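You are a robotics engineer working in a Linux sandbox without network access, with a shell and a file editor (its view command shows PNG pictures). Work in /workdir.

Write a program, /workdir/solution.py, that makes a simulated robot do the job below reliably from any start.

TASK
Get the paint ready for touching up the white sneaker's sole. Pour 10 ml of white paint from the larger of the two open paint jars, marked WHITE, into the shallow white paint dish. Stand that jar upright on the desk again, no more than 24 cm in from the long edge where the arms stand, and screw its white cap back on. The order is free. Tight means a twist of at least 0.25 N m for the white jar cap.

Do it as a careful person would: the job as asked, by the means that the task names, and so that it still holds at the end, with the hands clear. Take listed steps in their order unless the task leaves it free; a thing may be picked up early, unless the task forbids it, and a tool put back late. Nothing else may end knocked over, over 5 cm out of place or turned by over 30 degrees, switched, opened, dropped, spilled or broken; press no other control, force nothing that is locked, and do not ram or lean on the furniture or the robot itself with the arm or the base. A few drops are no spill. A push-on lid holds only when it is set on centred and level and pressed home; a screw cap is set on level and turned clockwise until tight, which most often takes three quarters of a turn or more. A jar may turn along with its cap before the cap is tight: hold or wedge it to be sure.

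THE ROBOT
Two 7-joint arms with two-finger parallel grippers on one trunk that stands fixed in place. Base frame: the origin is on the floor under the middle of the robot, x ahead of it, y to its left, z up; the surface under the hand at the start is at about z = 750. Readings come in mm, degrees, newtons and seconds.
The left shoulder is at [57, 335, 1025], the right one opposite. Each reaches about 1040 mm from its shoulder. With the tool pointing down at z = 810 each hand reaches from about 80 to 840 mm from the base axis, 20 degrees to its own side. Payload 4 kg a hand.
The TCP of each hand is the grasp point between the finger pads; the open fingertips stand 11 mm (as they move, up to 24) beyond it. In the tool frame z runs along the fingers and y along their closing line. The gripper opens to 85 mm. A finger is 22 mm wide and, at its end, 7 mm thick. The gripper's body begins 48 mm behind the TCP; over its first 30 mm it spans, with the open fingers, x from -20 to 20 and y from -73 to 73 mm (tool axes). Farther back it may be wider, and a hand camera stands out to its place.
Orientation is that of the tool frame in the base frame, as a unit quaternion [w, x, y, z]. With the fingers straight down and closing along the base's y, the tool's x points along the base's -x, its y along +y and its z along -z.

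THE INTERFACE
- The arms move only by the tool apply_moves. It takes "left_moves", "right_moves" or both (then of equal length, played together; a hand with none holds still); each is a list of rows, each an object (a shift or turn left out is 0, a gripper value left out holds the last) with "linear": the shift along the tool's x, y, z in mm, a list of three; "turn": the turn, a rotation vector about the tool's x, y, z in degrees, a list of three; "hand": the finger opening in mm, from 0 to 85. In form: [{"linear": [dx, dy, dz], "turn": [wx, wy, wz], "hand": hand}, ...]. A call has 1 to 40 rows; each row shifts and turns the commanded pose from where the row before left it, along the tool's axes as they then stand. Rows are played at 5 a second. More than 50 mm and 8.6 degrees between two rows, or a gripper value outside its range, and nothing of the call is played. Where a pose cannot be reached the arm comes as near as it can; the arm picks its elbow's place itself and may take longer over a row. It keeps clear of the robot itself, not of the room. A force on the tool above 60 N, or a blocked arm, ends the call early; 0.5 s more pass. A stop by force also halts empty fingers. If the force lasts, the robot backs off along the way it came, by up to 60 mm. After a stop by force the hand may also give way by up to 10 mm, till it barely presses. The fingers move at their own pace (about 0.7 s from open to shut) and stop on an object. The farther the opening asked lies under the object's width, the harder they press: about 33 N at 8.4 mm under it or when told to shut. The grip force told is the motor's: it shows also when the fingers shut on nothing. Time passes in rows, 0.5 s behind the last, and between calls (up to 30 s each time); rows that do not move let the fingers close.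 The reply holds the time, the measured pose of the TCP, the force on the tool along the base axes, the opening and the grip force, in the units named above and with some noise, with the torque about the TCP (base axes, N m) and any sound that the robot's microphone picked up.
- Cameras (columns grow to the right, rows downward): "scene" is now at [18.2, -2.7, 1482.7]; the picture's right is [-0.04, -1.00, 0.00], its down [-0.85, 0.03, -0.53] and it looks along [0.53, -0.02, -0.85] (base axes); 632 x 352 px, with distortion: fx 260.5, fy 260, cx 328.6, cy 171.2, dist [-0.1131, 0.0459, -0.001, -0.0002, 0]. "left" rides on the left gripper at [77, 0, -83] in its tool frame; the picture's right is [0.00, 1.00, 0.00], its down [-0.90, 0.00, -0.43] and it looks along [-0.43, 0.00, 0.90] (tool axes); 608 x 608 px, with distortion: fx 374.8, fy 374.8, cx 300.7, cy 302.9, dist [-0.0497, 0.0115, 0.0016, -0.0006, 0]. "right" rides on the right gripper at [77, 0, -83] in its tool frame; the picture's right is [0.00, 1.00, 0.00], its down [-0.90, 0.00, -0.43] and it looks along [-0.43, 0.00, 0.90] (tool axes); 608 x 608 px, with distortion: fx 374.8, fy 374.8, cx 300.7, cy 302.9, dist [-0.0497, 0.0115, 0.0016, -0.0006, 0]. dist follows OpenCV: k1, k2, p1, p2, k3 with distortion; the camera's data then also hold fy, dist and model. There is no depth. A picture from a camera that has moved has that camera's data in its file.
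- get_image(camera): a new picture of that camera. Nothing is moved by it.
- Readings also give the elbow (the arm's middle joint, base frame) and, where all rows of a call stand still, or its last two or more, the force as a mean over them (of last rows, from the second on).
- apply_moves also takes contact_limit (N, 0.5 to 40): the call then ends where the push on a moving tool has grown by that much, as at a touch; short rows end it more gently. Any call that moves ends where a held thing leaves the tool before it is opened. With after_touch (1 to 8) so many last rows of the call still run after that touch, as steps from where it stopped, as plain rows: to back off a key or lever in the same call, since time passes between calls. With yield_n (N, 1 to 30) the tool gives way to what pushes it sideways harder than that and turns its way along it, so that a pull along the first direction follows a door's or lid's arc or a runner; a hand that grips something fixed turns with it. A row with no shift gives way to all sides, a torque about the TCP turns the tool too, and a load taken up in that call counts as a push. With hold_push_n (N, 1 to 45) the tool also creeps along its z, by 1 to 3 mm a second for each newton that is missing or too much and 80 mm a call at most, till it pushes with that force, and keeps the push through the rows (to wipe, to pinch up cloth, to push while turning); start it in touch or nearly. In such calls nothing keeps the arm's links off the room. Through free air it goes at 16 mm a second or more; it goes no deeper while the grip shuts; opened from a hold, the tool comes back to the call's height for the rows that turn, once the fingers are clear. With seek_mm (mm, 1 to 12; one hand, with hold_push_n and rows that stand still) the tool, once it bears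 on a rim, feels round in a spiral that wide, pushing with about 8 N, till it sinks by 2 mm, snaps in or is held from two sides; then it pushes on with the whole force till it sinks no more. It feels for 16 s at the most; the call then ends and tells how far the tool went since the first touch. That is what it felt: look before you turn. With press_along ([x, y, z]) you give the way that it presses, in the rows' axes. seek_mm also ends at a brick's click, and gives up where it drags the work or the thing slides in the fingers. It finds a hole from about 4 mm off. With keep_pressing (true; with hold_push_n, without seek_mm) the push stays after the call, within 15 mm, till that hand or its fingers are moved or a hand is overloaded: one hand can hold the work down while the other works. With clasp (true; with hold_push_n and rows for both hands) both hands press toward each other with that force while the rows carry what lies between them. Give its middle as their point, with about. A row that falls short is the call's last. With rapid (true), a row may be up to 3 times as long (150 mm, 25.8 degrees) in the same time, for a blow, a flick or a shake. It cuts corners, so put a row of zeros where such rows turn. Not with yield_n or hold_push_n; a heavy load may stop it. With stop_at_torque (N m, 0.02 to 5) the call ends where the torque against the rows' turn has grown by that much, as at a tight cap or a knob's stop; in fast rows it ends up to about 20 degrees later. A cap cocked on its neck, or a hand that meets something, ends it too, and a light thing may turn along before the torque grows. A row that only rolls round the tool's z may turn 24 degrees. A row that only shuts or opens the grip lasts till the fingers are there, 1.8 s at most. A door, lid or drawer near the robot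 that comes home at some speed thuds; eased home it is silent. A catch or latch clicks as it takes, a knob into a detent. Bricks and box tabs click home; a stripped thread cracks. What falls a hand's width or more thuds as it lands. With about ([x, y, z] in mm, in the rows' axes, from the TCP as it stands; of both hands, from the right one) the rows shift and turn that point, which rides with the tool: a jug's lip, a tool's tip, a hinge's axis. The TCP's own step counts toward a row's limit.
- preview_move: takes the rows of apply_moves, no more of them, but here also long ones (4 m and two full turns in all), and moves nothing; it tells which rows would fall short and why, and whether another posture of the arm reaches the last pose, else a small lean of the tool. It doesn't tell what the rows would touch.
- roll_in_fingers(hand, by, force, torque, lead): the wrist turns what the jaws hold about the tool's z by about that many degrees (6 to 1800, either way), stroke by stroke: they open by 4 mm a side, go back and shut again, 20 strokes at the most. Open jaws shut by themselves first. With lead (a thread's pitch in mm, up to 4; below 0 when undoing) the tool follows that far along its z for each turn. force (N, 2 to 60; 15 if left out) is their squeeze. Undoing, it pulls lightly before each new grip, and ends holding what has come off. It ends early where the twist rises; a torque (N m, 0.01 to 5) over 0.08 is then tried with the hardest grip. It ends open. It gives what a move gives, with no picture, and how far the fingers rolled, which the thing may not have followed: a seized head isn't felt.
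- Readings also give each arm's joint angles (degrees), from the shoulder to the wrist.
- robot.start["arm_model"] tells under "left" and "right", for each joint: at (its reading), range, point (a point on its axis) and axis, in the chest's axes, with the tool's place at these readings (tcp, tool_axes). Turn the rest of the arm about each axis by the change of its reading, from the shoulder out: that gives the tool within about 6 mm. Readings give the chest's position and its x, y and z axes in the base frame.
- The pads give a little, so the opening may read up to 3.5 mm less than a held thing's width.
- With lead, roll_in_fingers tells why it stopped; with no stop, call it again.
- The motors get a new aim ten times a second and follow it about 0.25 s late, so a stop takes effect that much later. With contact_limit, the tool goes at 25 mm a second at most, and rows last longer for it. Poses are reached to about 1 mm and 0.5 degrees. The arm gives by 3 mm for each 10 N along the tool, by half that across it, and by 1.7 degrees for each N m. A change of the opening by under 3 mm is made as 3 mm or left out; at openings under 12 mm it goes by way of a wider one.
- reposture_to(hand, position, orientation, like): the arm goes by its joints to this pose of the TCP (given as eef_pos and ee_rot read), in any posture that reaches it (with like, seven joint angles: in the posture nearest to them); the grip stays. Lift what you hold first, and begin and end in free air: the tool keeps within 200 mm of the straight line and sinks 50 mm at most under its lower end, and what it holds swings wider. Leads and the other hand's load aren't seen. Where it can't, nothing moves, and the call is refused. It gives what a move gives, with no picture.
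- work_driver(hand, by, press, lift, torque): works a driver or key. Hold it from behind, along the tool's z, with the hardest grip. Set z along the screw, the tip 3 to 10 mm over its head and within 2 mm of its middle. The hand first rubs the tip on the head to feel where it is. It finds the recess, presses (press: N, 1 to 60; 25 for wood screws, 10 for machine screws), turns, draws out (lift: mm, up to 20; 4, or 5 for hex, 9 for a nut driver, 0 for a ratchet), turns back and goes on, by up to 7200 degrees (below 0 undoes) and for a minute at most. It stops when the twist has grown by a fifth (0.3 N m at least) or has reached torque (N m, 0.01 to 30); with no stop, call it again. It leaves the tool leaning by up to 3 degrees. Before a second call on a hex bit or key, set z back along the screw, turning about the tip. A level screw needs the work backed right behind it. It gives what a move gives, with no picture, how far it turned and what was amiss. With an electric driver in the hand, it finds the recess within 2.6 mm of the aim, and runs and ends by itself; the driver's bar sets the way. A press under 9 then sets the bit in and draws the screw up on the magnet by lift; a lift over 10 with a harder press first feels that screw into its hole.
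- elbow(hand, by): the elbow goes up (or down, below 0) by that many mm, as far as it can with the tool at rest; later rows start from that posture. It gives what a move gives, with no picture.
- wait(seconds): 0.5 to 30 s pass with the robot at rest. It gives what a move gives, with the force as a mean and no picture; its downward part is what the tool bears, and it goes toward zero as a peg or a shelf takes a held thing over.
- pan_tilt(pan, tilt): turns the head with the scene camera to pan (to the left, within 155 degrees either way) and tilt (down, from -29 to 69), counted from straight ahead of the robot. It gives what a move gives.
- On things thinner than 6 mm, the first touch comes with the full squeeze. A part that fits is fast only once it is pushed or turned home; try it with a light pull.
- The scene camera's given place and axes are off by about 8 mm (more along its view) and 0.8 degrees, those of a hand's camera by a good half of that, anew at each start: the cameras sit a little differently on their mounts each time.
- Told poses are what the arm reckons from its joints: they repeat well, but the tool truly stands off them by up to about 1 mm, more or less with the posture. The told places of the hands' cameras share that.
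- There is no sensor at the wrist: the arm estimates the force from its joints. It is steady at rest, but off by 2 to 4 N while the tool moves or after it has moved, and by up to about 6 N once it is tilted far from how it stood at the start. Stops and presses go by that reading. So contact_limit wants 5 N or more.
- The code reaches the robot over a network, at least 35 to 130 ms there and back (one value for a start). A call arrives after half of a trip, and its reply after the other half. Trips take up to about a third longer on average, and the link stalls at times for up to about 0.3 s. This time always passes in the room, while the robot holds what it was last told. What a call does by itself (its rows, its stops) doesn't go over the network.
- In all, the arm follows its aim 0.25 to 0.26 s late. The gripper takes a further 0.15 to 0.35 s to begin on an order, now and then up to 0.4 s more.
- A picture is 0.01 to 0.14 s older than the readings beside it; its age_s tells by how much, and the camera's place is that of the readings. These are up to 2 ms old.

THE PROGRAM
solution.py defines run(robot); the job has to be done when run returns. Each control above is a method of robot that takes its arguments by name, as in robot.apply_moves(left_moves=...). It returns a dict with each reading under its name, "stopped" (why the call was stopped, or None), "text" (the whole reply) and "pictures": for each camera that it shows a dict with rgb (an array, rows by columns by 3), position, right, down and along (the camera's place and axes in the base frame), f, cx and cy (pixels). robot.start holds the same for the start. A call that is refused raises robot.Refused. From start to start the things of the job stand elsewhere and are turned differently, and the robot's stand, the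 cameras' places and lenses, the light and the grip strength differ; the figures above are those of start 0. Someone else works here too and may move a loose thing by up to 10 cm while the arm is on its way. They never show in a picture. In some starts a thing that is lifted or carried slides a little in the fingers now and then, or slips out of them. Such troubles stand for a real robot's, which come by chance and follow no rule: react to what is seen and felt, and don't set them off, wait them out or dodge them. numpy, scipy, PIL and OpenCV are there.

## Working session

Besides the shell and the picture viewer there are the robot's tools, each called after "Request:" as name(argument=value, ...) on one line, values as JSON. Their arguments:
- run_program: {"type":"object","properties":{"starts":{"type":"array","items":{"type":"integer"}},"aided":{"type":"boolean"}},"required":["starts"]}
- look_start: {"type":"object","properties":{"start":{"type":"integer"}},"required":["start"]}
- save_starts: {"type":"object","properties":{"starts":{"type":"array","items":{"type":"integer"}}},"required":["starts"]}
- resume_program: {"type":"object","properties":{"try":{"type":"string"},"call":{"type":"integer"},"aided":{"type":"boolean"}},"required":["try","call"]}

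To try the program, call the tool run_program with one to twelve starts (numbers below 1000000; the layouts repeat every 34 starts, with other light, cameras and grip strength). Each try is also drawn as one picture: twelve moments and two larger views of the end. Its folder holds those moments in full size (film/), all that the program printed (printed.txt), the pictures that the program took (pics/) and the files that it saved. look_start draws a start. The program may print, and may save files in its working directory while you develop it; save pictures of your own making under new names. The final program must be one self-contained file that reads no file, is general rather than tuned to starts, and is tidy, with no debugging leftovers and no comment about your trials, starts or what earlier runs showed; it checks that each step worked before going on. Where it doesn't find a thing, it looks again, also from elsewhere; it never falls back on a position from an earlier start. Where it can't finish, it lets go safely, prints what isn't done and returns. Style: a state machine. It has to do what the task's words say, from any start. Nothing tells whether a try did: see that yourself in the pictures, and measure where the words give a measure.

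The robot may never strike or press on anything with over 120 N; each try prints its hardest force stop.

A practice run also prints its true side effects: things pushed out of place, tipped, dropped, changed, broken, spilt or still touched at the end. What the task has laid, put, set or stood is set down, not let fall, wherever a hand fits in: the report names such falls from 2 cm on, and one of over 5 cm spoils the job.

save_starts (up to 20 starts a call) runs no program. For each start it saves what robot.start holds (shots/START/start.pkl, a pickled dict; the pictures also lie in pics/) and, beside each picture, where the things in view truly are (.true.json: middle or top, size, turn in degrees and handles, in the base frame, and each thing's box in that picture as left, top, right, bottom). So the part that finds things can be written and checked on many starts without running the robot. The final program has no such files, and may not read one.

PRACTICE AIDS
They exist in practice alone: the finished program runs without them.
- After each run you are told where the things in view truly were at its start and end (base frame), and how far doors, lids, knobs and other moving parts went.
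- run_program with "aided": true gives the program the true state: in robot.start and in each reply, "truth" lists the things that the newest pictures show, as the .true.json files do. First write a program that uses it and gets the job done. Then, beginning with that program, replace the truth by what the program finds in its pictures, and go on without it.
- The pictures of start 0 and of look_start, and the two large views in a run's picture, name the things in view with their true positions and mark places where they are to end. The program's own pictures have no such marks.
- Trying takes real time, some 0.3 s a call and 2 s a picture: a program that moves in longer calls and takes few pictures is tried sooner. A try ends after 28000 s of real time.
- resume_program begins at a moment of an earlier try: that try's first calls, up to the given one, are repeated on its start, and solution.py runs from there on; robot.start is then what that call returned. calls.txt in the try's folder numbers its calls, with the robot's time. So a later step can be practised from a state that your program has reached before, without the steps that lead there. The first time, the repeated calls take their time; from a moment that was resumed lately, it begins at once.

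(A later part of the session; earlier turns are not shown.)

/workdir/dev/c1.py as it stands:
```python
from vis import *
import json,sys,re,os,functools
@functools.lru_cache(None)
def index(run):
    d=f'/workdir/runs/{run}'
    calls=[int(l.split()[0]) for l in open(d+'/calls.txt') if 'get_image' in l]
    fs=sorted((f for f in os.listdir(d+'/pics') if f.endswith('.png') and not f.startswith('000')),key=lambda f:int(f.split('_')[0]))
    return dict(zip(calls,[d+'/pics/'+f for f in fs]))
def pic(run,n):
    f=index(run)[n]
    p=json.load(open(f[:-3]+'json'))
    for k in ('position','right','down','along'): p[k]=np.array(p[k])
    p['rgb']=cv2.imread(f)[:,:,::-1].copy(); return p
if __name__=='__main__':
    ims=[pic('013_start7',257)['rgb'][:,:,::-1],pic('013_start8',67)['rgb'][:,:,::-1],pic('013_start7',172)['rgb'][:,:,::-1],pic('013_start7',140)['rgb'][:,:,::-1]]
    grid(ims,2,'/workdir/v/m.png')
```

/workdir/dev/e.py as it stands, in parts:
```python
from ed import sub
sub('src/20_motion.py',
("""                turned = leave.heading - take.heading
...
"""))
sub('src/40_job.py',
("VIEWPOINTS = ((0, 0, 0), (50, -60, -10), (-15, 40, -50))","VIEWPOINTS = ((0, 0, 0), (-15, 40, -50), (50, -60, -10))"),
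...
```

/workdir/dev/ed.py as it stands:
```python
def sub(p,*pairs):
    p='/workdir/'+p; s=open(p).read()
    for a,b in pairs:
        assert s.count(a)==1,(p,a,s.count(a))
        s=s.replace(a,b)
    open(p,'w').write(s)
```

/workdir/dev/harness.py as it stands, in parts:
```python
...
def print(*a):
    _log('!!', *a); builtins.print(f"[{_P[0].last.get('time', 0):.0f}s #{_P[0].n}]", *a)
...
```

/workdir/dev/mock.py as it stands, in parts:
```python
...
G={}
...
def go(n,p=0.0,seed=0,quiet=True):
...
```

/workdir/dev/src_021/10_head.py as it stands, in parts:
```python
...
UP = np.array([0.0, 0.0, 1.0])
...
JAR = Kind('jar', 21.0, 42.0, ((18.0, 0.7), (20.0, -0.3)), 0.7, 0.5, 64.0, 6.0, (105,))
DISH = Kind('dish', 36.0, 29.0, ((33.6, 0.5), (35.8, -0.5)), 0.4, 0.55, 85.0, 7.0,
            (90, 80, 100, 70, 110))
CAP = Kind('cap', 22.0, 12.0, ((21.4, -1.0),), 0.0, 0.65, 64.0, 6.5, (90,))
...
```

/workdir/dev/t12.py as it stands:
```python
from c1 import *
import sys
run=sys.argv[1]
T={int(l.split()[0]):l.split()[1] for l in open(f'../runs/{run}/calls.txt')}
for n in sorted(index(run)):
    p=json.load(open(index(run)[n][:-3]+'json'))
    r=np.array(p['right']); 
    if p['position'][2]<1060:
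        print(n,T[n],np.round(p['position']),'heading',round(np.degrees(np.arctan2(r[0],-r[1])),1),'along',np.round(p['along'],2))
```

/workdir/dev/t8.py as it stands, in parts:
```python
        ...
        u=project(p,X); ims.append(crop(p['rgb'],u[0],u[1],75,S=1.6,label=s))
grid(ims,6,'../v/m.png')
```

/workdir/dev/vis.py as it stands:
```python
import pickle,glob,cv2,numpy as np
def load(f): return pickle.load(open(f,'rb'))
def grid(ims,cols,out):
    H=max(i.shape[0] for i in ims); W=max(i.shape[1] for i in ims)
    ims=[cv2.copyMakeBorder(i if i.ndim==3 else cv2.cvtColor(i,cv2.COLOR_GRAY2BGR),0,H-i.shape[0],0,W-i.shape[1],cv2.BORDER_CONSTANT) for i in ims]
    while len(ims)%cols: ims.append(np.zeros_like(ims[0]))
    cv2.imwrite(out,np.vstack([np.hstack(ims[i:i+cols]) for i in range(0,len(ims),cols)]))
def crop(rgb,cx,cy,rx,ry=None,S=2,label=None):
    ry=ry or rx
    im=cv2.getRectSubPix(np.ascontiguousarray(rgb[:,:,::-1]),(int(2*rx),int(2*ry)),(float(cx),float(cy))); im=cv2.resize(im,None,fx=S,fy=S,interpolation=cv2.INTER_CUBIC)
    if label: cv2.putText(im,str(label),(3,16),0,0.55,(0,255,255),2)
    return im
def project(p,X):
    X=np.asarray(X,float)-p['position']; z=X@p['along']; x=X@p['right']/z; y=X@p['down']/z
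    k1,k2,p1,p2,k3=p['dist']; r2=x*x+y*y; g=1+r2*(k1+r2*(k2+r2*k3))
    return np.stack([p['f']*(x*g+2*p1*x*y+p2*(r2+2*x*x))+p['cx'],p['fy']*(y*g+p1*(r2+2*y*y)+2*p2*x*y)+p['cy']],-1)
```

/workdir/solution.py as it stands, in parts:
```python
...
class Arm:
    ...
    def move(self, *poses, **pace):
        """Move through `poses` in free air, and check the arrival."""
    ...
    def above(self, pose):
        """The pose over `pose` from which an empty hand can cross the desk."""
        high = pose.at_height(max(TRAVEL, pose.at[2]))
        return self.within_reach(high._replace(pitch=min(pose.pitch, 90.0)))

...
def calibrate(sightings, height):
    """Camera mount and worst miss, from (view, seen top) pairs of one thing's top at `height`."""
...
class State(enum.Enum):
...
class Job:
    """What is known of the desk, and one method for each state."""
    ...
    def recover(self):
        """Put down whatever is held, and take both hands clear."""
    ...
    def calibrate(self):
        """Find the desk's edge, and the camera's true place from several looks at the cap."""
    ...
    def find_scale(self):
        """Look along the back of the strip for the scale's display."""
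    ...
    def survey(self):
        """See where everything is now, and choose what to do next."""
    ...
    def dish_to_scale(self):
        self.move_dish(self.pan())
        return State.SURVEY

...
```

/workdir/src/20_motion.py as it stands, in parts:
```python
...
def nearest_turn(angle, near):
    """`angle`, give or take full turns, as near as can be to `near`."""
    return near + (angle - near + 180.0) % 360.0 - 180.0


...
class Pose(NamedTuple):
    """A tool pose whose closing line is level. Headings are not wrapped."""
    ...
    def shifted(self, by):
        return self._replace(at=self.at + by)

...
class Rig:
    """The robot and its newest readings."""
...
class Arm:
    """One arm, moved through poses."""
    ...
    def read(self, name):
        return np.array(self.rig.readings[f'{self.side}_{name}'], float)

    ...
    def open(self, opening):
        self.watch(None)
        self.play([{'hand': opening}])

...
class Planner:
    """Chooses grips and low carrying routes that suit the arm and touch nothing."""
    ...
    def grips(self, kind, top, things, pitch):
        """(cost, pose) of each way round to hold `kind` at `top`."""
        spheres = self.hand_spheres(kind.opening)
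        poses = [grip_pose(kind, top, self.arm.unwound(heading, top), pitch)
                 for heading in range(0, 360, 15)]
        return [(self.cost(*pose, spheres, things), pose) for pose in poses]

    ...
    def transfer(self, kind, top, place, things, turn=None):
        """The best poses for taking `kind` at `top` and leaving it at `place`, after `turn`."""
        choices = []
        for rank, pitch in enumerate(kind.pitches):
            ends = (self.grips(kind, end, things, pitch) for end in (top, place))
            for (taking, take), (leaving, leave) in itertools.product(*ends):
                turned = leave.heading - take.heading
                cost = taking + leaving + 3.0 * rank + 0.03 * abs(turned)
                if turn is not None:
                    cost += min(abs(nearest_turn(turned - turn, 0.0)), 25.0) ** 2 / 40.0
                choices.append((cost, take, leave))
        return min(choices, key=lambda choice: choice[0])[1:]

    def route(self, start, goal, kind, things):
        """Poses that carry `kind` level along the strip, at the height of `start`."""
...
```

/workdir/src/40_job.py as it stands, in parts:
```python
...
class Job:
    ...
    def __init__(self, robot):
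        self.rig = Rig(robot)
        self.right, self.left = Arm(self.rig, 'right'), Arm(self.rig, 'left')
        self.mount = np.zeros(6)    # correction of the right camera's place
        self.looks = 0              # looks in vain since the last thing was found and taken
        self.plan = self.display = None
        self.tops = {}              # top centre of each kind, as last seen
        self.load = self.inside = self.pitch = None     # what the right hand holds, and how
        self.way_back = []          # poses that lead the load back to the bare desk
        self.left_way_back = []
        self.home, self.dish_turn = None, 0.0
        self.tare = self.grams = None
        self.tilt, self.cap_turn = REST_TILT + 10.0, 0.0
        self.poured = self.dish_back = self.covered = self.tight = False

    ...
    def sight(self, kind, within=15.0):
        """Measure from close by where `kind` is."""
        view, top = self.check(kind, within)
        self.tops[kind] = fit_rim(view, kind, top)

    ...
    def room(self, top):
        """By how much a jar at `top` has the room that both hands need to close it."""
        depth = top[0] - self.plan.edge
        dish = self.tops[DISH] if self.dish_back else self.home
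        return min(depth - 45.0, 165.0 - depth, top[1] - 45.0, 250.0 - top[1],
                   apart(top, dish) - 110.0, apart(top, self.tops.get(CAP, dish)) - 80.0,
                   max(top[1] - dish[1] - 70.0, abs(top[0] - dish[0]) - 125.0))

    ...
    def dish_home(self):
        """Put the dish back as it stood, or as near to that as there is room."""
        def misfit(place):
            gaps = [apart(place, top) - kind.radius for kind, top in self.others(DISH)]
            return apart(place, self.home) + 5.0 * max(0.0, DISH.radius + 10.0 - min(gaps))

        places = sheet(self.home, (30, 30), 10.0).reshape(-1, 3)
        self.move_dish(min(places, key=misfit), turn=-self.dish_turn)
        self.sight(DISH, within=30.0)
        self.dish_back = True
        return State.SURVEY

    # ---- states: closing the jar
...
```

View /workdir/v/m.png

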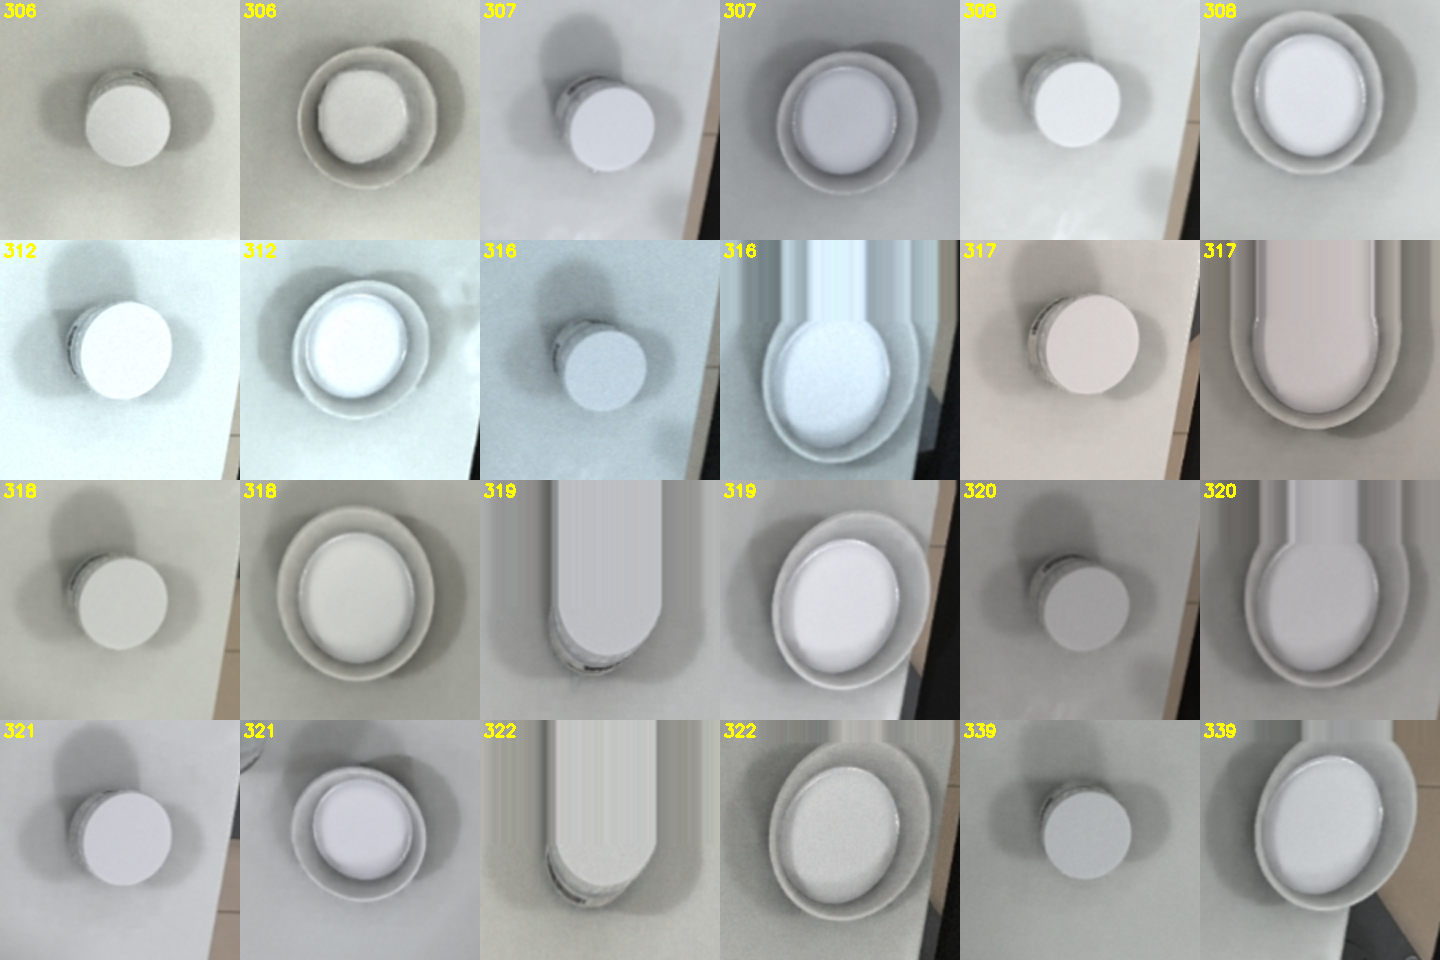

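```bash
cd /workdir/dev && python3 t12.py 028_start306 | cut -c1-70 | tr '\n' ';' | cut -c1-3500; echo; cat exp_density.py | head -40; ls -t *.py | head -12
```

```text
15 24.1 [379. 147. 914.] heading -89.7 along [-0.    0.43 -0.9 ];17 28.3 [454. 180. 914.] heading -0.3 along [-0.43 -0.   -0.9 ];19 31.6 [377. 211. 914.] heading 90.0 along [ 0.01 -0.44 -0.9 ];41 64.9 [ 419. -152.  926.] heading -75.4 along [-0.11  0.41 -0.9 ];44 66.6 [ 419. -151.  884.] heading -74.9 along [-0.11  0.41 -0.9 ];75 112.8 [ 484. -649.  922.] heading -0.2 along [-0.43  0.   -0.9 ];79 115.2 [ 484. -649.  883.] heading 0.2 along [-0.43  0.   -0.9 ];107 154.2 [349. -40. 906.] heading -60.1 along [-0.32  0.56 -0.76];110 155.8 [350. -40. 881.] heading -60.1 along [-0.32  0.56 -0.76];116 169.8 [ 629. -702.  936.] heading -100.5 along [ 0.06  0.31 -0.95];118 171.6 [ 624. -731.  937.] heading -99.9 along [ 0.06  0.31 -0.95];120 173.4 [ 625. -727.  939.] heading -99.9 along [ 0.06  0.28 -0.96];122 175.2 [ 625. -723.  942.] heading -100.4 along [ 0.04  0.24 -0.97];124 177.1 [ 626. -721.  944.] heading -99.9 along [ 0.04  0.21 -0.98];126 178.9 [ 627. -717.  946.] heading -99.9 along [ 0.03  0.18 -0.98];128 180.9 [ 624. -730.  936.] heading -100.3 along [ 0.05  0.31 -0.95];130 183.9 [ 626. -714.  949.] heading -100.3 along [ 0.03  0.14 -0.99];132 185.7 [ 628. -708.  952.] heading -100.0 along [ 0.02  0.08 -1.  ];134 187.5 [ 630. -699.  954.] heading -100.1 along [ 0.    0.01 -1.  ];136 189.3 [ 630. -693.  955.] heading -100.2 along [-0.01 -0.06 -1.  ];138 191.2 [ 632. -684.  957.] heading -100.1 along [-0.02 -0.13 -0.99];140 193.0 [ 634. -676.  958.] heading -100.2 along [-0.04 -0.2  -0.98];142 194.8 [ 634. -668.  958.] heading -100.2 along [-0.04 -0.26 -0.96];144 196.7 [ 636. -667.  958.] heading -100.2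 along [-0.05 -0.27 -0.96];146 198.5 [ 635. -668.  958.] heading -100.2 along [-0.04 -0.26 -0.96];148 200.3 [ 636. -659.  957.] heading -99.9 along [-0.06 -0.33 -0.94];150 202.1 [ 637. -659.  957.] heading -99.9 along [-0.06 -0.33 -0.94];152 203.9 [ 637. -660.  957.] heading -100.4 along [-0.06 -0.32 -0.94];154 205.8 [ 635. -659.  957.] heading -99.9 along [-0.05 -0.33 -0.94];156 207.6 [ 638. -655.  957.] heading -100.2 along [-0.07 -0.36 -0.93];158 209.4 [ 638. -655.  956.] heading -100.2 along [-0.07 -0.36 -0.93];160 211.2 [ 637. -650.  956.] heading -99.9 along [-0.06 -0.4  -0.92];162 213.0 [ 638. -652.  955.] heading -100.4 along [-0.07 -0.39 -0.92];164 214.9 [ 637. -649.  955.] heading -99.9 along [-0.07 -0.41 -0.91];166 216.7 [ 638. -648.  955.] heading -100.4 along [-0.07 -0.41 -0.91];168 218.5 [ 639. -647.  955.] heading -99.9 along [-0.07 -0.42 -0.9 ];170 221.9 [ 624. -729.  937.] heading -100.5 along [ 0.06  0.31 -0.95];172 225.3 [ 639. -647.  955.] heading -100.1 along [-0.08 -0.42 -0.9 ];174 227.2 [ 638. -645.  954.] heading -100.1 along [-0.08 -0.44 -0.89];176 230.8 [ 625. -730.  936.] heading -100.2 along [ 0.06  0.31 -0.95];205 274.0 [ 656. -725.  941.] heading -75.3 along [-0.11  0.41 -0.9 ];207 275.0 [ 658. -724.  902.] heading -75.3 along [-0.11  0.41 -0.9 ];216 292.4 [ 419. -152.  924.] heading -75.3 along [-0.11  0.42 -0.9 ];236 314.4 [420. 112. 931.] heading -60.1 along [-0.22  0.37 -0.9 ];240 317.0 [421. 114. 874.] heading -60.1 along [-0.22  0.37 -0.9 ];271 356.6 [417. -10. 907.] heading -59.8 along [-0.32  0.56 -0.76];275 359.0 [415. -12. 880.] heading -60.3 along [-0.32  0.56 -0.76];302 393.5 [380.  64. 930.] heading -59.8 along [-0.22  0.37 -0.9 ];305 396.0 [380.  64. 873.] heading -60.3 along [-0.21  0.37 -0.9 ];310 402.3 [392. 210. 880.] heading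 -62.2 along [-0.19  0.38 -0.9 ];



def run(robot):
    global DOSE
    import pickle
    job = Job(robot)
    for step in (job.calibrate, job.find_scale, job.survey, job.dish_to_scale, job.survey):
        step()
    out = []
    def looks(label):
        top = job.tops[DISH]
        for k, heading in enumerate((-90.0, -150.0, -30.0, -90.0)):
            pose = Pose(top, heading, 90.0).bringing(np.array([55.0 if k == 3 else 20.0, 0.0, 60.0]), top)
            (job.right.move if k else job.right.travel)(pose, still=2, opening=85.0)
            out.append((label, 'dish', top, job.mount, job.view().picture))
        top = job.tops[JAR]
        for k, heading in enumerate((-90.0, 0.0, 90.0)):
            pose = Pose(top, heading, 90.0).bringing(np.array([45.0, 0.0, 40.0]), top)
            (job.right.move if k else job.right.travel)(pose, still=2, opening=85.0)
            out.append((label, 'jar', top, job.mount, job.view().picture))
        pickle.dump(out, open('looks.pkl', 'wb'))
    looks(0)
    for DOSE in (4.5, 8.5, 12.5, 18.5, 25.5):
        try:
            job.pour()
        except Trouble as t:
            print(t); job.come_back()
        job.stand_jar()
        print(DOSE, job.grams - job.tare, job.tilt)
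        looks(job.grams - job.tare)
t8.py
t12.py
t11.py
t10.py
t9.py
t7.py
t6.py
exp_density.py
t5.py
t4.py
t3.py
solution_022.py
```

```bash
cd /workdir/dev && cat > t13.py <<'EOF'
from c1 import *
ims=[]
for run,ns,X in (('028_start306',(176,205,207),(640,-665,790)),('028_start306',(216,),(397,-77,770)),('028_start322',(164,189,193),(590,-660,790)),('028_start322',(202,),(260,-182,770))):
    for n in ns:
        im=pic(run,n)['rgb'][:,:,::-1].copy(); cv2.putText(im,f'{run[-3:]} {n}',(5,25),0,0.9,(0,255,255),2); ims.append(cv2.resize(im,(400,400)))
grid(ims,4,'../v/m.png')
EOF
python3 t13.py
```

```text
(no output)
```

View /workdir/v/m.png

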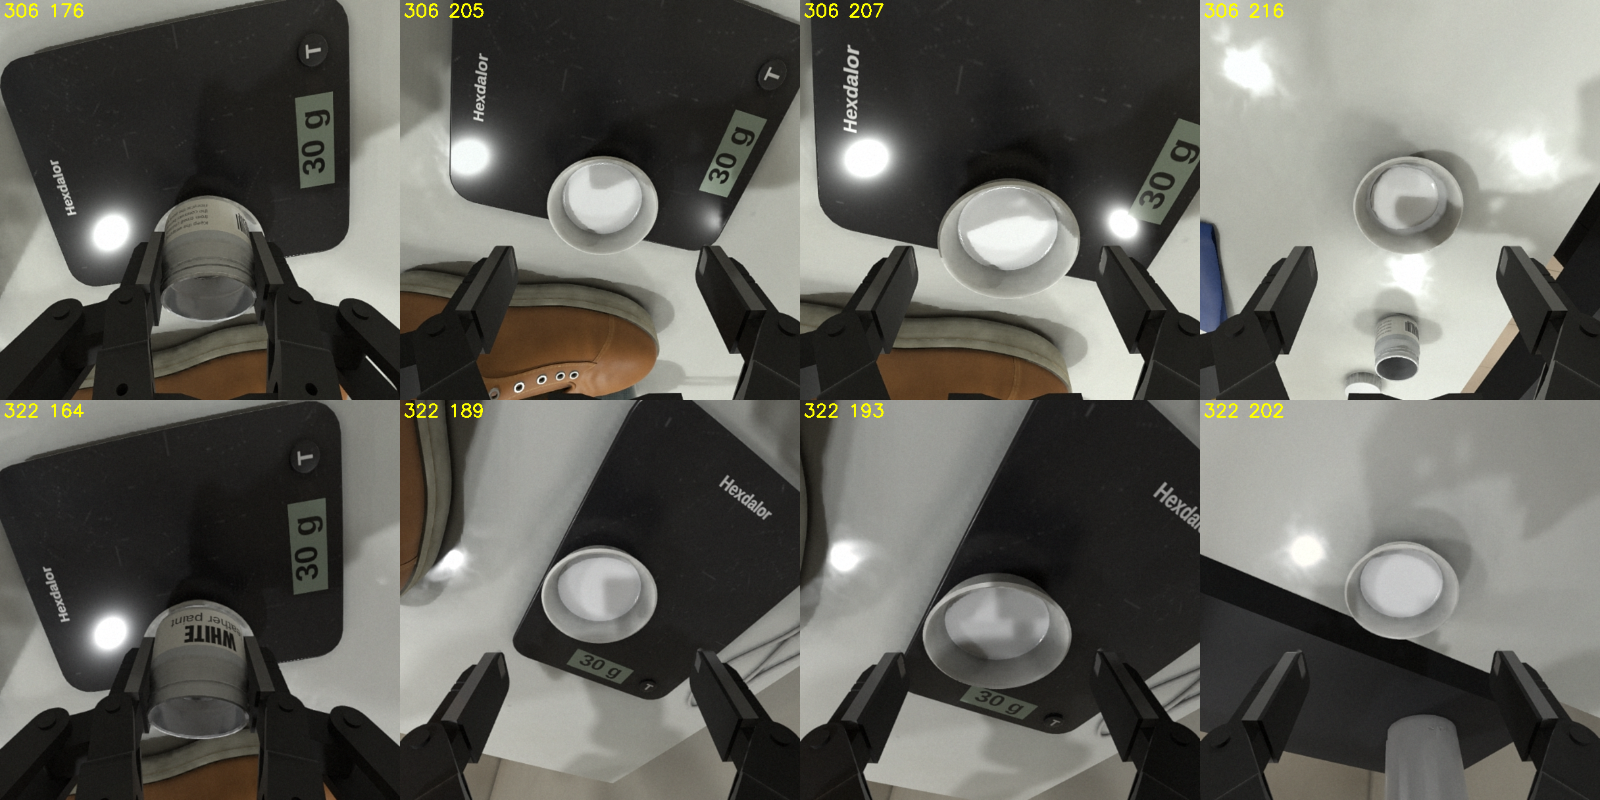

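```bash
cd /workdir/dev && sed -n 205,220p ../runs/028_start306/calls.txt | tr '\n' ';' && cat > t13.py <<'EOF'
from c1 import *
run='028_start306'
ims=[]
def c(n,x,y,h):
    im=pic(run,n)['rgb'][y-h:y+h,x-h:x+h,::-1].copy(); im=cv2.resize(im,(500,500),interpolation=cv2.INTER_CUBIC); cv2.putText(im,f'{n}',(5,25),0,0.9,(0,255,255),2); return im
ims=[c(205,308,312,100),c(216,316,312,100)]
ns=[n for n in sorted(index(run)) if 216<n<236]
print(ns)
for n in ns[:4]:
    im=cv2.resize(pic(run,n)['rgb'][:,:,::-1].copy(),(500,500)); cv2.putText(im,f'{n}',(5,25),0,0.9,(0,255,255),2); ims.append(im)
grid(ims,3,'../v/m.png')
EOF
python3 t13.py
```

```text
205 274.0 s get_image;206 274.9 s apply_moves;207 275.0 s get_image;208 276.8 s apply_moves;209 279.3 s apply_moves;210 280.4 s apply_moves;211 283.0 s apply_moves;212 287.8 s apply_moves;213 289.9 s apply_moves;214 291.1 s apply_moves;215 292.4 s apply_moves;216 292.4 s get_image;217 294.6 s apply_moves;218 295.4 s reposture_to;219 298.9 s apply_moves;220 299.0 s get_image;[220, 222, 224, 226, 228, 230, 232, 234]
```

View /workdir/v/m.png

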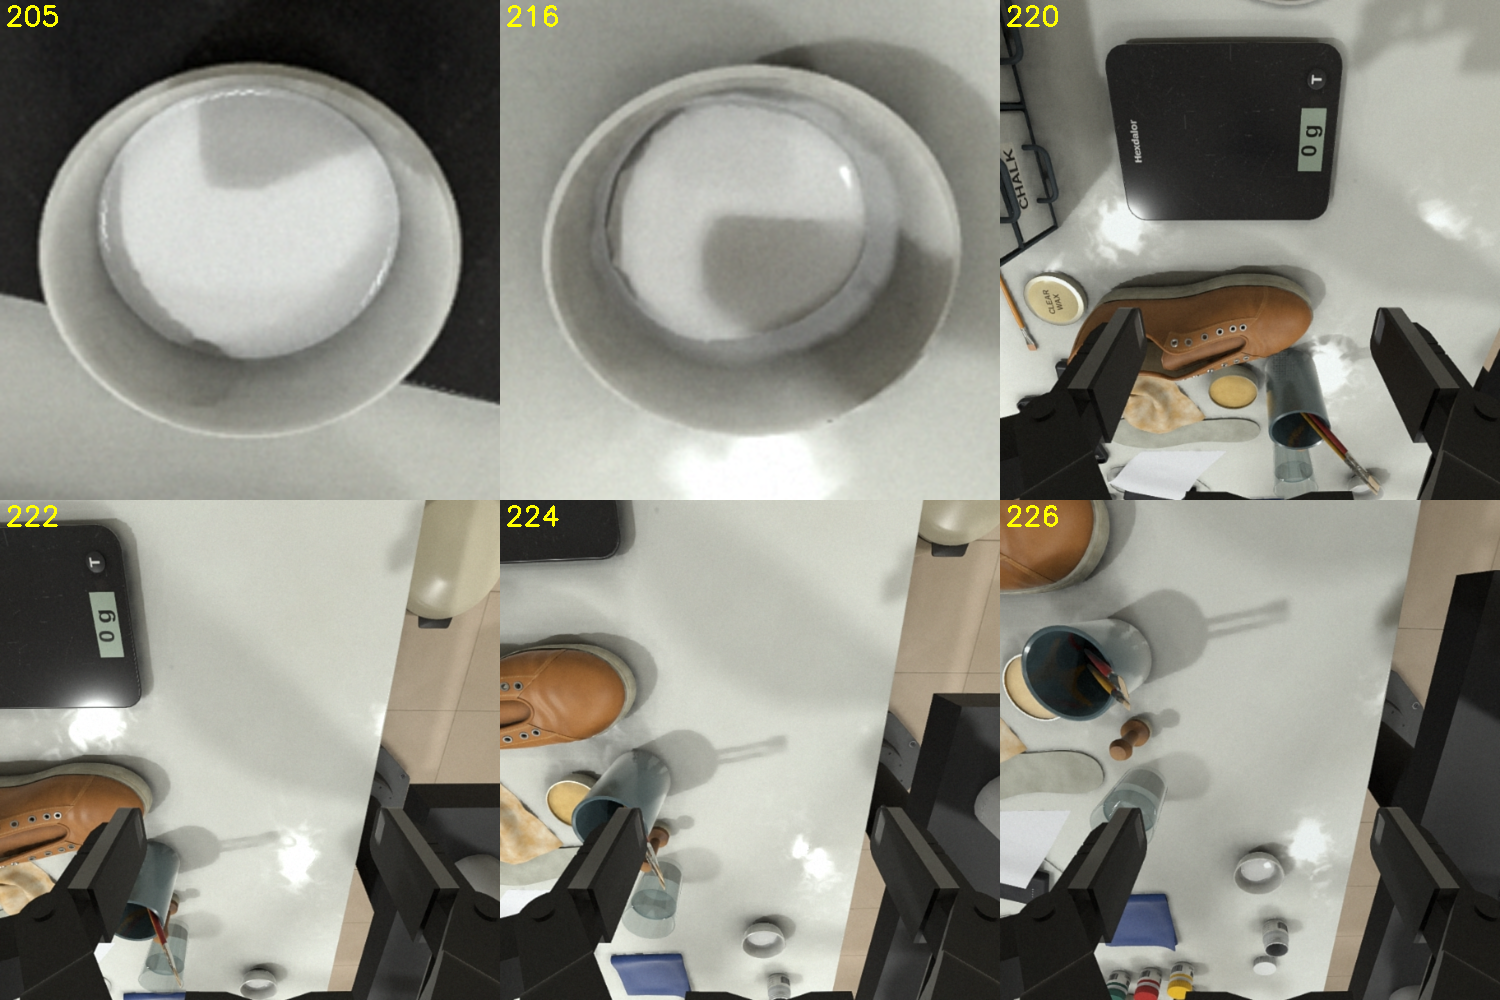

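```bash
cd /workdir && cp solution.py dev/solution_028.py && cat > dev/exp_reweigh.py <<'EOF'


def run(robot):
    job = Job(robot)
    job.right.move(job.right.above(job.right.pose))
    job.calibrate()
    job.find_scale()
    for _ in range(5):
        try:
            if job.survey() is State.POUR:
                break
            job.dish_to_scale()
        except Trouble as trouble:
            print(trouble)
            job.recover()
    job.find_scale()
    print('dish with paint weighs', job.display.grams)
EOF
cat src/*.py dev/exp_reweigh.py > solution.py
```

```text
(no output)
```

Request:
resume_program(try="028_start306", call=216, aided=false)

```text
start 306: the program ran to its end; ended at 393 s after 78 calls; force stops 0; side effects: paint dish was pushed out of place; picture: runs/029_start306/film.png
truly, at the start (base frame, mm): white paint jar middle [301.0, 43.0, 771.0], turned -163.0 degrees; white paint dish middle [396.0, -76.0, 764.0], turned -131.0 degrees; bare desk edge top [380.0, -25.0, 750.0], turned 180.0 degrees; yellow jar cap middle [534.0, 196.0, 789.0], turned -90.0 degrees; rinsing cup middle [546.0, -213.0, 793.0], turned 180.0 degrees; black jar cap middle [536.0, 272.0, 789.0], turned -90.0 degrees; white jar cap middle [380.0, 180.0, 756.0], turned 180.0 degrees; yellow paint jar middle [534.0, 196.0, 771.0], turned -90.0 degrees; red jar cap middle [597.0, 216.0, 789.0], turned -90.0 degrees; yellow paint brush middle [534.0, -369.0, 837.0], turned -178.0 degrees; red paint brush middle [534.0, -382.0, 838.0], turned 179.0 degrees; black paint jar middle [536.0, 272.0, 771.0], turned -90.0 degrees; wax dauber middle [542.0, -292.0, 785.0], turned 180.0 degrees; red paint jar middle [597.0, 216.0, 771.0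], turned -90.0 degrees; green jar cap middle [660.0, 228.0, 789.0], turned -90.0 degrees; brush pot middle [555.0, -375.0, 800.0], turned 180.0 degrees
truly, at the end (base frame, mm): white paint jar middle [366.0, 71.0, 771.0], turned -165.0 degrees; white paint dish middle [639.0, -651.0, 782.0], turned -127.0 degrees; bare desk edge top [380.0, -25.0, 750.0], turned 180.0 degrees; kitchen scale tare button middle [554.0, -755.0, 769.0], slid to -0.0 (shut 0.0, open 2.0); red paint brush middle [534.0, -382.0, 838.0], turned 179.0 degrees; yellow paint brush middle [534.0, -369.0, 837.0], turned -178.0 degrees; kitchen scale middle [640.0, -700.0, 759.0], turned -90.0 degrees; small spray bottle trigger middle [607.0, 635.0, 930.0], turned to -0.0 degrees (shut 0.0, open 20.0); small spray bottle middle [580.0, 620.0, 862.0], turned -150.0 degrees; sponge middle [570.0, 480.0, 766.0]; brush pot middle [555.0, -375.0, 800.0], turned 180.0 degrees; brown sneaker middle [679.0, -485.0, 801.0], turned -176.0 degrees; black jar cap middle [536.0, 272.0, 789.0], turned -90.0 degrees; black paint jar middle [536.0, 272.0, 771.0], turned -90.0 degrees; left desk drawer middle [359.0, 535.0, 633.0], slid to 0.0 (shut 0.0, open 220.0); right desk drawer middle [359.0, -585.0, 633.0], slid to 0.0 (shut 0.0, open 220.0)
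truly, parts that move: small spray bottle trigger turns from 0 (shut) to 20 (open) degrees: -0 at the start, -0 to -0 on the way, -0 at the end; left desk drawer slides from 0 (shut) to 220 (open) mm: 0 at the start, 0 to 0 on the way, 0 at the end; middle desk drawer slides from 0 (shut) to 220 (open) mm: 0 at the start, 0 to 0 on the way, 0 at the end; kitchen scale tare button slides from 0 (shut) to 2 (open) mm: -0 at the start, -0 to -0 on the way, -0 at the end; spare caps drawer slides from 0 (shut) to 120 (open) mm: 0 at the start, 0 to 0 on the way, 0 at the end; eyelets drawer slides from 0 (shut) to 120 (open) mm: 0 at the start, 0 to 0 on the way, 0 at the end; wedges drawer slides from 0 (shut) to 120 (open) mm: 0 at the start, 0 to 0 on the way, 0 at the end; right desk drawer slides from 0 (shut) to 220 (open) mm: 0 at the start, 0 to 0 on the way, 0 at the end
the dish slipped in the fingers
dish with paint weighs 30
```

```bash
cd /workdir/dev && python3 - <<'EOF'
from ed import sub
sub('src/20_motion.py',
 ('''                    cost += min(abs(nearest_turn(turned - turn, 0.0)), 25.0) ** 2 / 40.0
''','''                    miss = abs(nearest_turn(turned - turn, 0.0))
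                    cost += min(miss, 25.0) ** 2 / 40.0 + 0.08 * miss
'''))
sub('src/40_job.py',
 ('''        self.home, self.dish_turn = None, 0.0
''','''        self.home, self.dish_turn, self.returns = None, 0.0, 0
'''),
 ('''        """Put the dish back as it stood, or as near to that as there is room."""''',
  '''        """Put the dish back as near as there is room; turning it back may take several grips."""'''),
 ('''        self.sight(DISH, within=30.0)
        self.dish_back = True
''','''        self.sight(DISH, within=30.0)
        self.returns += 1
        self.dish_back = abs(nearest_turn(self.dish_turn, 0.0)) < 10.0 or self.returns == 3
'''))
EOF
cd /workdir && ./build.sh && cat dev/mock.py
```

```text
1196 solution.py
import sys, pickle, glob, time
import numpy as np
from a2 import truth
G={}
for f in sorted(glob.glob('/workdir/src/*.py')): exec(compile(open(f).read(), f, 'exec'), G)
globals().update({k:v for k,v in G.items() if not k.startswith('__') and k!='run'})
class Mock:
    class Refused(Exception): pass
    def __init__(s, n, p=0.0, seed=0):
        T=truth(n); s.edge=T['edge']; s.yd=T['cap'][1]-205; s.rng=np.random.default_rng(seed); s.p=p
        s.th={'jar':np.array([*T['jar'][:2],792.]),'dish':np.array([*T['dish'][:2],779.]),'cap':np.array([*T['cap'][:2],762.])}; s.home=s.th['dish'].copy()
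        s.start=pickle.load(open(f'../shots/{n}/start.pkl','rb')); s.t=0; s.pics=0
        s.at={k:np.array(s.start[k+'_eef_pos']) for k in ('left','right')}; s.A={k:tool_axes(180,90) for k in s.at}; s.h={'left':-180.,'right':180.}; s.w={k:85. for k in s.at}; s.f={k:0 for k in s.at}
        s.held=None; s.poured=0; s.turn=0; s.warn=set(); s.dishturn=0; s.span=[999,0]; s.j7=[0,0]
    def reply(s, stopped=None):
        r={'stopped':stopped,'time':s.t,'chest position':[0,0,1025]}
        for k in s.at:
            az=np.degrees(np.arctan2(s.at[k][1]-(335 if k=='left' else -335),s.at[k][0]-60))
            r.update({k+'_eef_pos':s.at[k],k+'_ee_rot':np.roll(Rotation.from_matrix(s.A[k]).as_quat(),1),k+'_gripper_width':s.w[k],k+'_grasp_force':s.f[k],k+'_joint angles':[0]*6+[(s.h[k]-az)*(1 if k=='right' else -1)],k+'_ft_torque':[0,0,0.8*(s.turn>275)*(1 if k=='right' else -1)]})
        return r
    def reposture_to(s,hand,position,orientation,like):
        s.at[hand]=np.array(position); s.A[hand]=Rotation.from_quat(np.roll(orientation,-1)).as_matrix(); s.h[hand]=np.degrees(np.arctan2(s.A[hand][0,1],-s.A[hand][1,1])); s.t+=3; return s.reply()
    def get_image(s,camera):
        s.pics+=1; A=s.A['right']
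        return {'pictures':{'right':dict(position=s.at['right']+A@[77,0,-83],right=A@[0,1,0],down=A@[-.904,0,-.428],along=A@[-.428,0,.904])}}
    def level(s,p): return 768 if abs(p[0]-s.edge-380)<110 and abs(p[1]-s.yd+675)<85 else 750
    def release(s):
        n=s.held; s.held=None
        if n is None: return
        H={'jar':42,'dish':29,'cap':12}[n]; z=s.level(s.th[n])+H
        if n=='cap' and apart(s.th[n],s.th['jar'])<5: z=796
        if s.th[n][2]-z>20: s.warn.add(f'fall {n} {s.th[n][2]-z:.0f}')
        s.th[n][2]=z
    def apply_moves(s,left_moves=None,right_moves=None,**o):
        k='left' if left_moves else 'right'; rows=left_moves or right_moves; assert 1<=len(rows)<=40; s.t+=0.6
        for r in rows:
            s.t+=0.2; L=np.array(r.get('linear',[0,0,0.])); W=np.array(r.get('turn',[0,0,0.])); assert np.linalg.norm(L)<=50 and np.linalg.norm(W)<=8.6,(L,W)
            s.at[k]=s.at[k]+s.A[k]@L; s.A[k]=s.A[k]@Rotation.from_rotvec(W,degrees=True).as_matrix(); h=nearest_turn(np.degrees(np.arctan2(s.A[k][0,1],-s.A[k][1,1])),s.h[k]); d=h-s.h[k]; s.h[k]=h
            if k=='right':
                sp=np.linalg.norm(s.at[k]-309.5*s.A[k][:,2]-[60,-335,1025]); s.span=[min(s.span[0],sp),max(s.span[1],sp)]; sp>740 and s.warn.add(f"far {np.round(s.at[k],-1)} {round(s.h[k],-1)} {s.held}")
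                j=h-np.degrees(np.arctan2(s.at[k][1]+335,s.at[k][0]-60)); s.j7=[min(s.j7[0],j),max(s.j7[1],j)]
                if s.held:
                    s.th[s.held]=s.at[k]+s.A[k]@s.inside
                    if s.held=='dish': s.dishturn+=d
                    if s.held=='cap' and apart(s.th['cap'],s.th['jar'])<3 and s.th['cap'][2]<799:
                        s.turn-=d
                        if s.turn>260 and 'stop_at_torque' in o: return s.reply('torque')
                    if s.held=='jar':
                        tilt=np.degrees(np.arccos(np.clip((s.A[k]@s.up)[2],-1,1))); s.poured+=max(0,0.85*(tilt-46)-s.poured)*0.08
                    for n,p in s.th.items():
                        R={'jar':21,'dish':36,'cap':22}
                        if n!=s.held and apart(p,s.th[s.held])<R[n]+R[s.held]+5 and s.th[s.held][2]-{'jar':42,'dish':29,'cap':12}[s.held]<p[2] and {n,s.held}!={'cap','jar'} and s.level(p)==750: s.warn.add(f'hit {n}')
                    if np.linalg.norm(L)>8 and s.rng.random()<s.p:
                        if s.rng.random()<0.3 and s.th[s.held][2]<815: s.release(); s.w[k]=0; return s.reply('left')
                        s.w[k]-=1
            if 'hand' in r:
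                if r['hand']>0:
                    s.w[k]=r['hand']; s.f[k]=0
                    if k=='right': s.release()
                else:
                    s.w[k]=0; s.f[k]=28
                    for n,p in s.th.items():
                        if apart(p,s.at[k])<15 and (k=='right' or n=='jar') and s.at[k][2]-p[2]<20:
                            s.w[k]={'jar':41,'dish':71,'cap':43.5}[n]
                            if k=='right': s.held=n; s.inside=s.A[k].T@(p-s.at[k]); s.up=s.A[k].T@UP
        return s.reply()
def go(n,p=0.0,seed=0,quiet=True):
    m=Mock(n,p,seed)
    def spots(view,kind,c,half,level,close=False):
        t=m.th['cap' if kind is LID else kind.name]
        if kind is JAR and apart(t,m.th['cap'])<5: return []
        l=view.local(t)
        if abs(t[2]-level-kind.height)<4 and np.all(np.abs(t[:2]-c[:2])<=half) and np.all(np.abs(l[:2])<0.8*l[2]-kind.radius): return [(0.9,t.copy())]
        return []
    G.update(spots=spots,fit_rim=lambda v,k,t,*a:t,find_edge=lambda v:m.edge,calibrate=lambda s,h:(np.zeros(6),0.3),
      read_display=lambda v,near,half,hs: Display(np.array([m.edge+294,m.yd-675,768.]),0,int(round(18+m.poured))) if abs(near[1]-m.yd+675)<half[1] else None)
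    out=[]; G['print']=lambda *a: out.append(' '.join(a))
    t0=time.time(); G['run'](m)
    print(n,f'sim {m.t:.0f}s pics {m.pics} cpu {time.time()-t0:.1f} poured {m.poured:.1f} jar',np.round(m.th['jar'][:2]-[m.edge,0]),'dish off',round(apart(m.th['dish'],m.home)),round(nearest_turn(m.dishturn,0)),'cap',round(m.turn),'span',np.round(m.span),'j7',np.round(m.j7),m.warn or '',len(out)-1,out[-1][:12] if quiet else out)
if __name__=='__main__':
    p=float(sys.argv[1])
    for n in map(int,sys.argv[2:]) if len(sys.argv)>2 else range(34): go(n,p,n,len(sys.argv)<=2)
```

```bash
cd /workdir/dev && cat > t14.py <<'EOF'
import sys,io,contextlib,collections,re
from multiprocessing import Pool
import mock
def one(a):
    n,p,seed=a
    J=mock.G['Job']; box=[]
    old=J.__init__
    def init(s,r): old(s,r); box.append(s)
    J.__init__=init
    f=io.StringIO()
    with contextlib.redirect_stdout(f): mock.go(n,p,seed)
    J.__init__=old
    l=f.getvalue()
    return a,box[0].returns,int(re.search(r'dish off \d+ (-?\d+)',l)[1]),'Done' in l,re.findall(r'\{.*\}',l)
if __name__=='__main__':
    jobs=[(n,p,n+100*k) for n in range(34) for k,p in enumerate((0,0.01,0.01,0.02,0.02))]
    with Pool(4) as P: R=P.map(one,jobs)
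    print('returns',collections.Counter(r[1] for r in R)); print('turn',collections.Counter(abs(r[2]) for r in R)); print('done',sum(r[3] for r in R),len(R))
    for r in R:
        if r[1]>1 or abs(r[2])>9 or not r[3] or r[4]: print(r)
EOF
nproc; time python3 t14.py
```

```text
2
returns Counter({1: 170})
turn Counter({0: 159, 2: 5, 4: 2, 6: 2, 8: 1, 7: 1})
done 170 170
((3, 0.02, 403), 1, 0, True, ["{'fall dish 25'}"])
((7, 0.01, 107), 1, 0, True, ["{'fall dish 25'}"])
((8, 0.02, 308), 1, 0, True, ["{'fall cap 48'}"])
((15, 0.01, 115), 1, 2, True, ["{'fall dish 31'}"])
((18, 0.02, 418), 1, 2, True, ["{'fall dish 31'}"])
real	0m58.692s
user	1m45.600s
sys	0m7.492s
```

```bash
cd /workdir/dev && cat > t15.py <<'EOF'
import pickle,types,numpy as np
M={}; exec(open('solution_028.py').read(),M); globals().update({k:v for k,v in M.items() if not k.startswith('__')})
rig=Rig(types.SimpleNamespace(start=pickle.load(open('../shots/16/start.pkl','rb'))))
P=Planner(Arm(rig,'right'),206.); P.lane=-700.
things=[(JAR,np.array([419,34,792.])),(CAP,np.array([330,180,762.]))]
home=np.array([261,-179,779.]); pan=np.array([586,-650,797.]); mid=np.array([337,-510,779.])
a,b=P.transfer(DISH,home,pan,things); print('1',a.heading,b.heading,a.pitch)
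way=P.route(a.shifted(18*UP),Pose(np.array([356,-650,a.at[2]+18]),b.heading,a.pitch),DISH,things)
print([(round(w.at[0]),round(w.at[1]),round(w.heading)) for w in way])
a,b=P.transfer(DISH,mid,pan,things); print('2',a.heading,b.heading,a.pitch)
for t in (0,-15,-105): a,b=P.transfer(DISH,pan,home,things,t); print('3',t,a.heading,b.heading,a.pitch)
EOF
python3 t15.py; ls ../runs/028_start322/film
```

```text
1 15.0 15.0 100
[(261, -179, 15), (277, -201, 15), (291, -225, 15), (296, -250, 15), (296, -275, 15), (296, -300, 15), (296, -325, 15), (296, -350, 15), (296, -375, 15), (296, -400, 15), (296, -425, 15), (296, -450, 15), (296, -475, 15), (296, -500, 15), (296, -525, 15), (296, -550, 15), (296, -575, 15), (301, -600, 15), (316, -625, 15), (336, -644, 15), (356, -650, 15)]
2 45.0 45.0 90
3 0 15.0 15.0 100
3 -15 30.0 15.0 100
3 -105 -165.0 90.0 100
00_0s.png
01_31s.png
02_48s.png
03_76s.png
04_101s.png
05_120s.png
06_152s.png
07_179s.png
08_223s.png
09_279s.png
10_329s.png
11_404s.png
```

View /workdir/runs/028_start322/film.png

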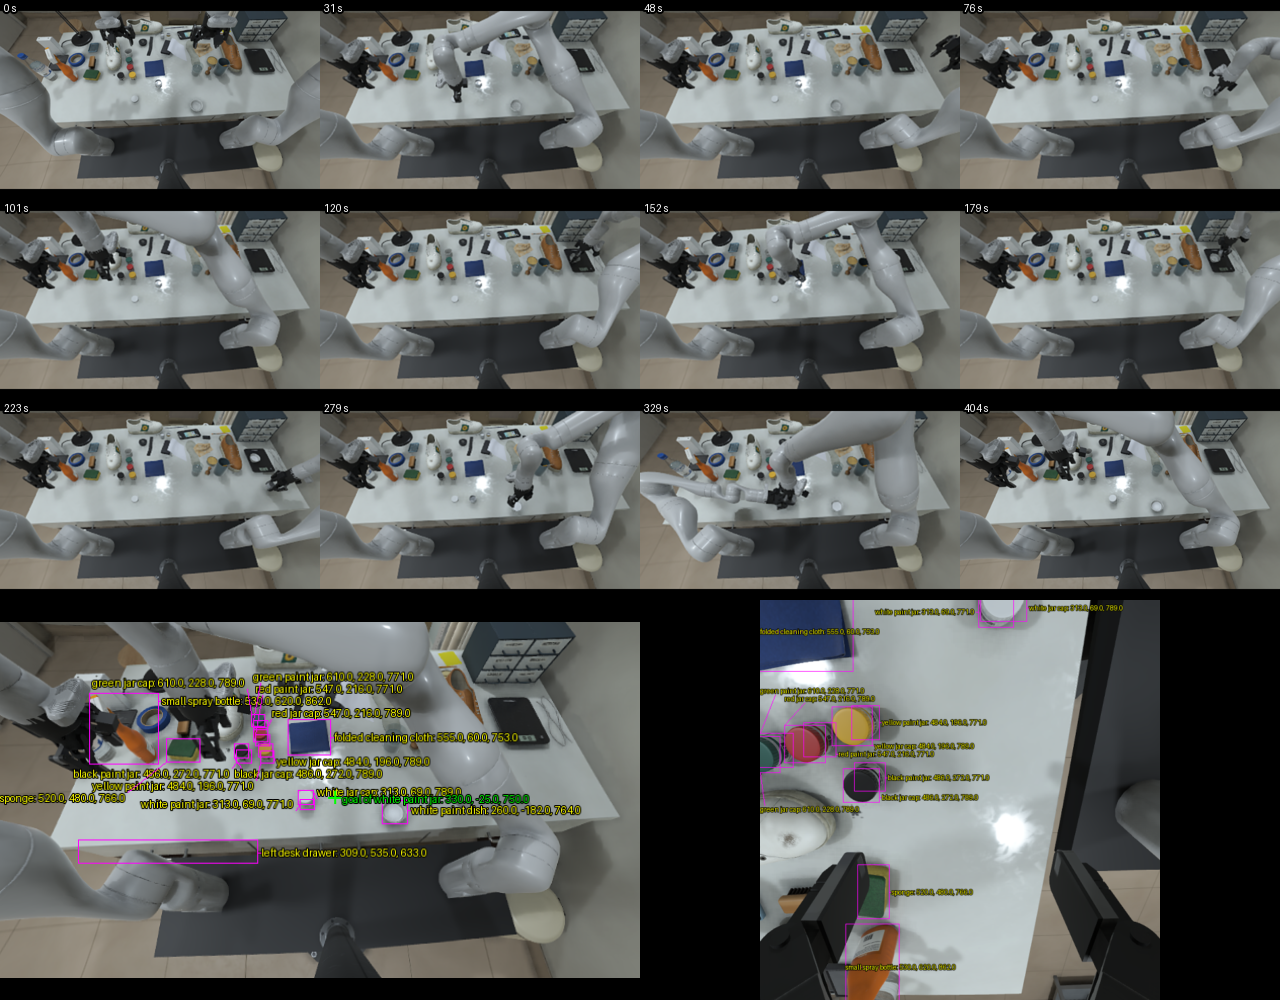

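```bash
cd /workdir/dev && python3 - <<'EOF'
from c1 import *
im=cv2.imread('../runs/028_start322/film/03_76s.png'); print(im.shape)
h,w=im.shape[:2]; s=w/320
a=cv2.resize(im[int(45*s):int(115*s),int(220*s):int(290*s)],(600,600),interpolation=cv2.INTER_CUBIC)
b=cv2.resize(pic('028_start322',73)['rgb'][:,:,::-1],(600,600))
grid([a,b],2,'../v/m.png')
EOF
sed -n 46,54p ../runs/028_start322/calls.txt
```

```text
(400, 640, 3)
46 68.4 s apply_moves
47 70.3 s apply_moves
48 71.4 s apply_moves
49 74.7 s apply_moves
50 75.9 s apply_moves
51 77.7 s apply_moves
52 79.0 s apply_moves
53 80.2 s apply_moves
54 84.0 s apply_moves
```

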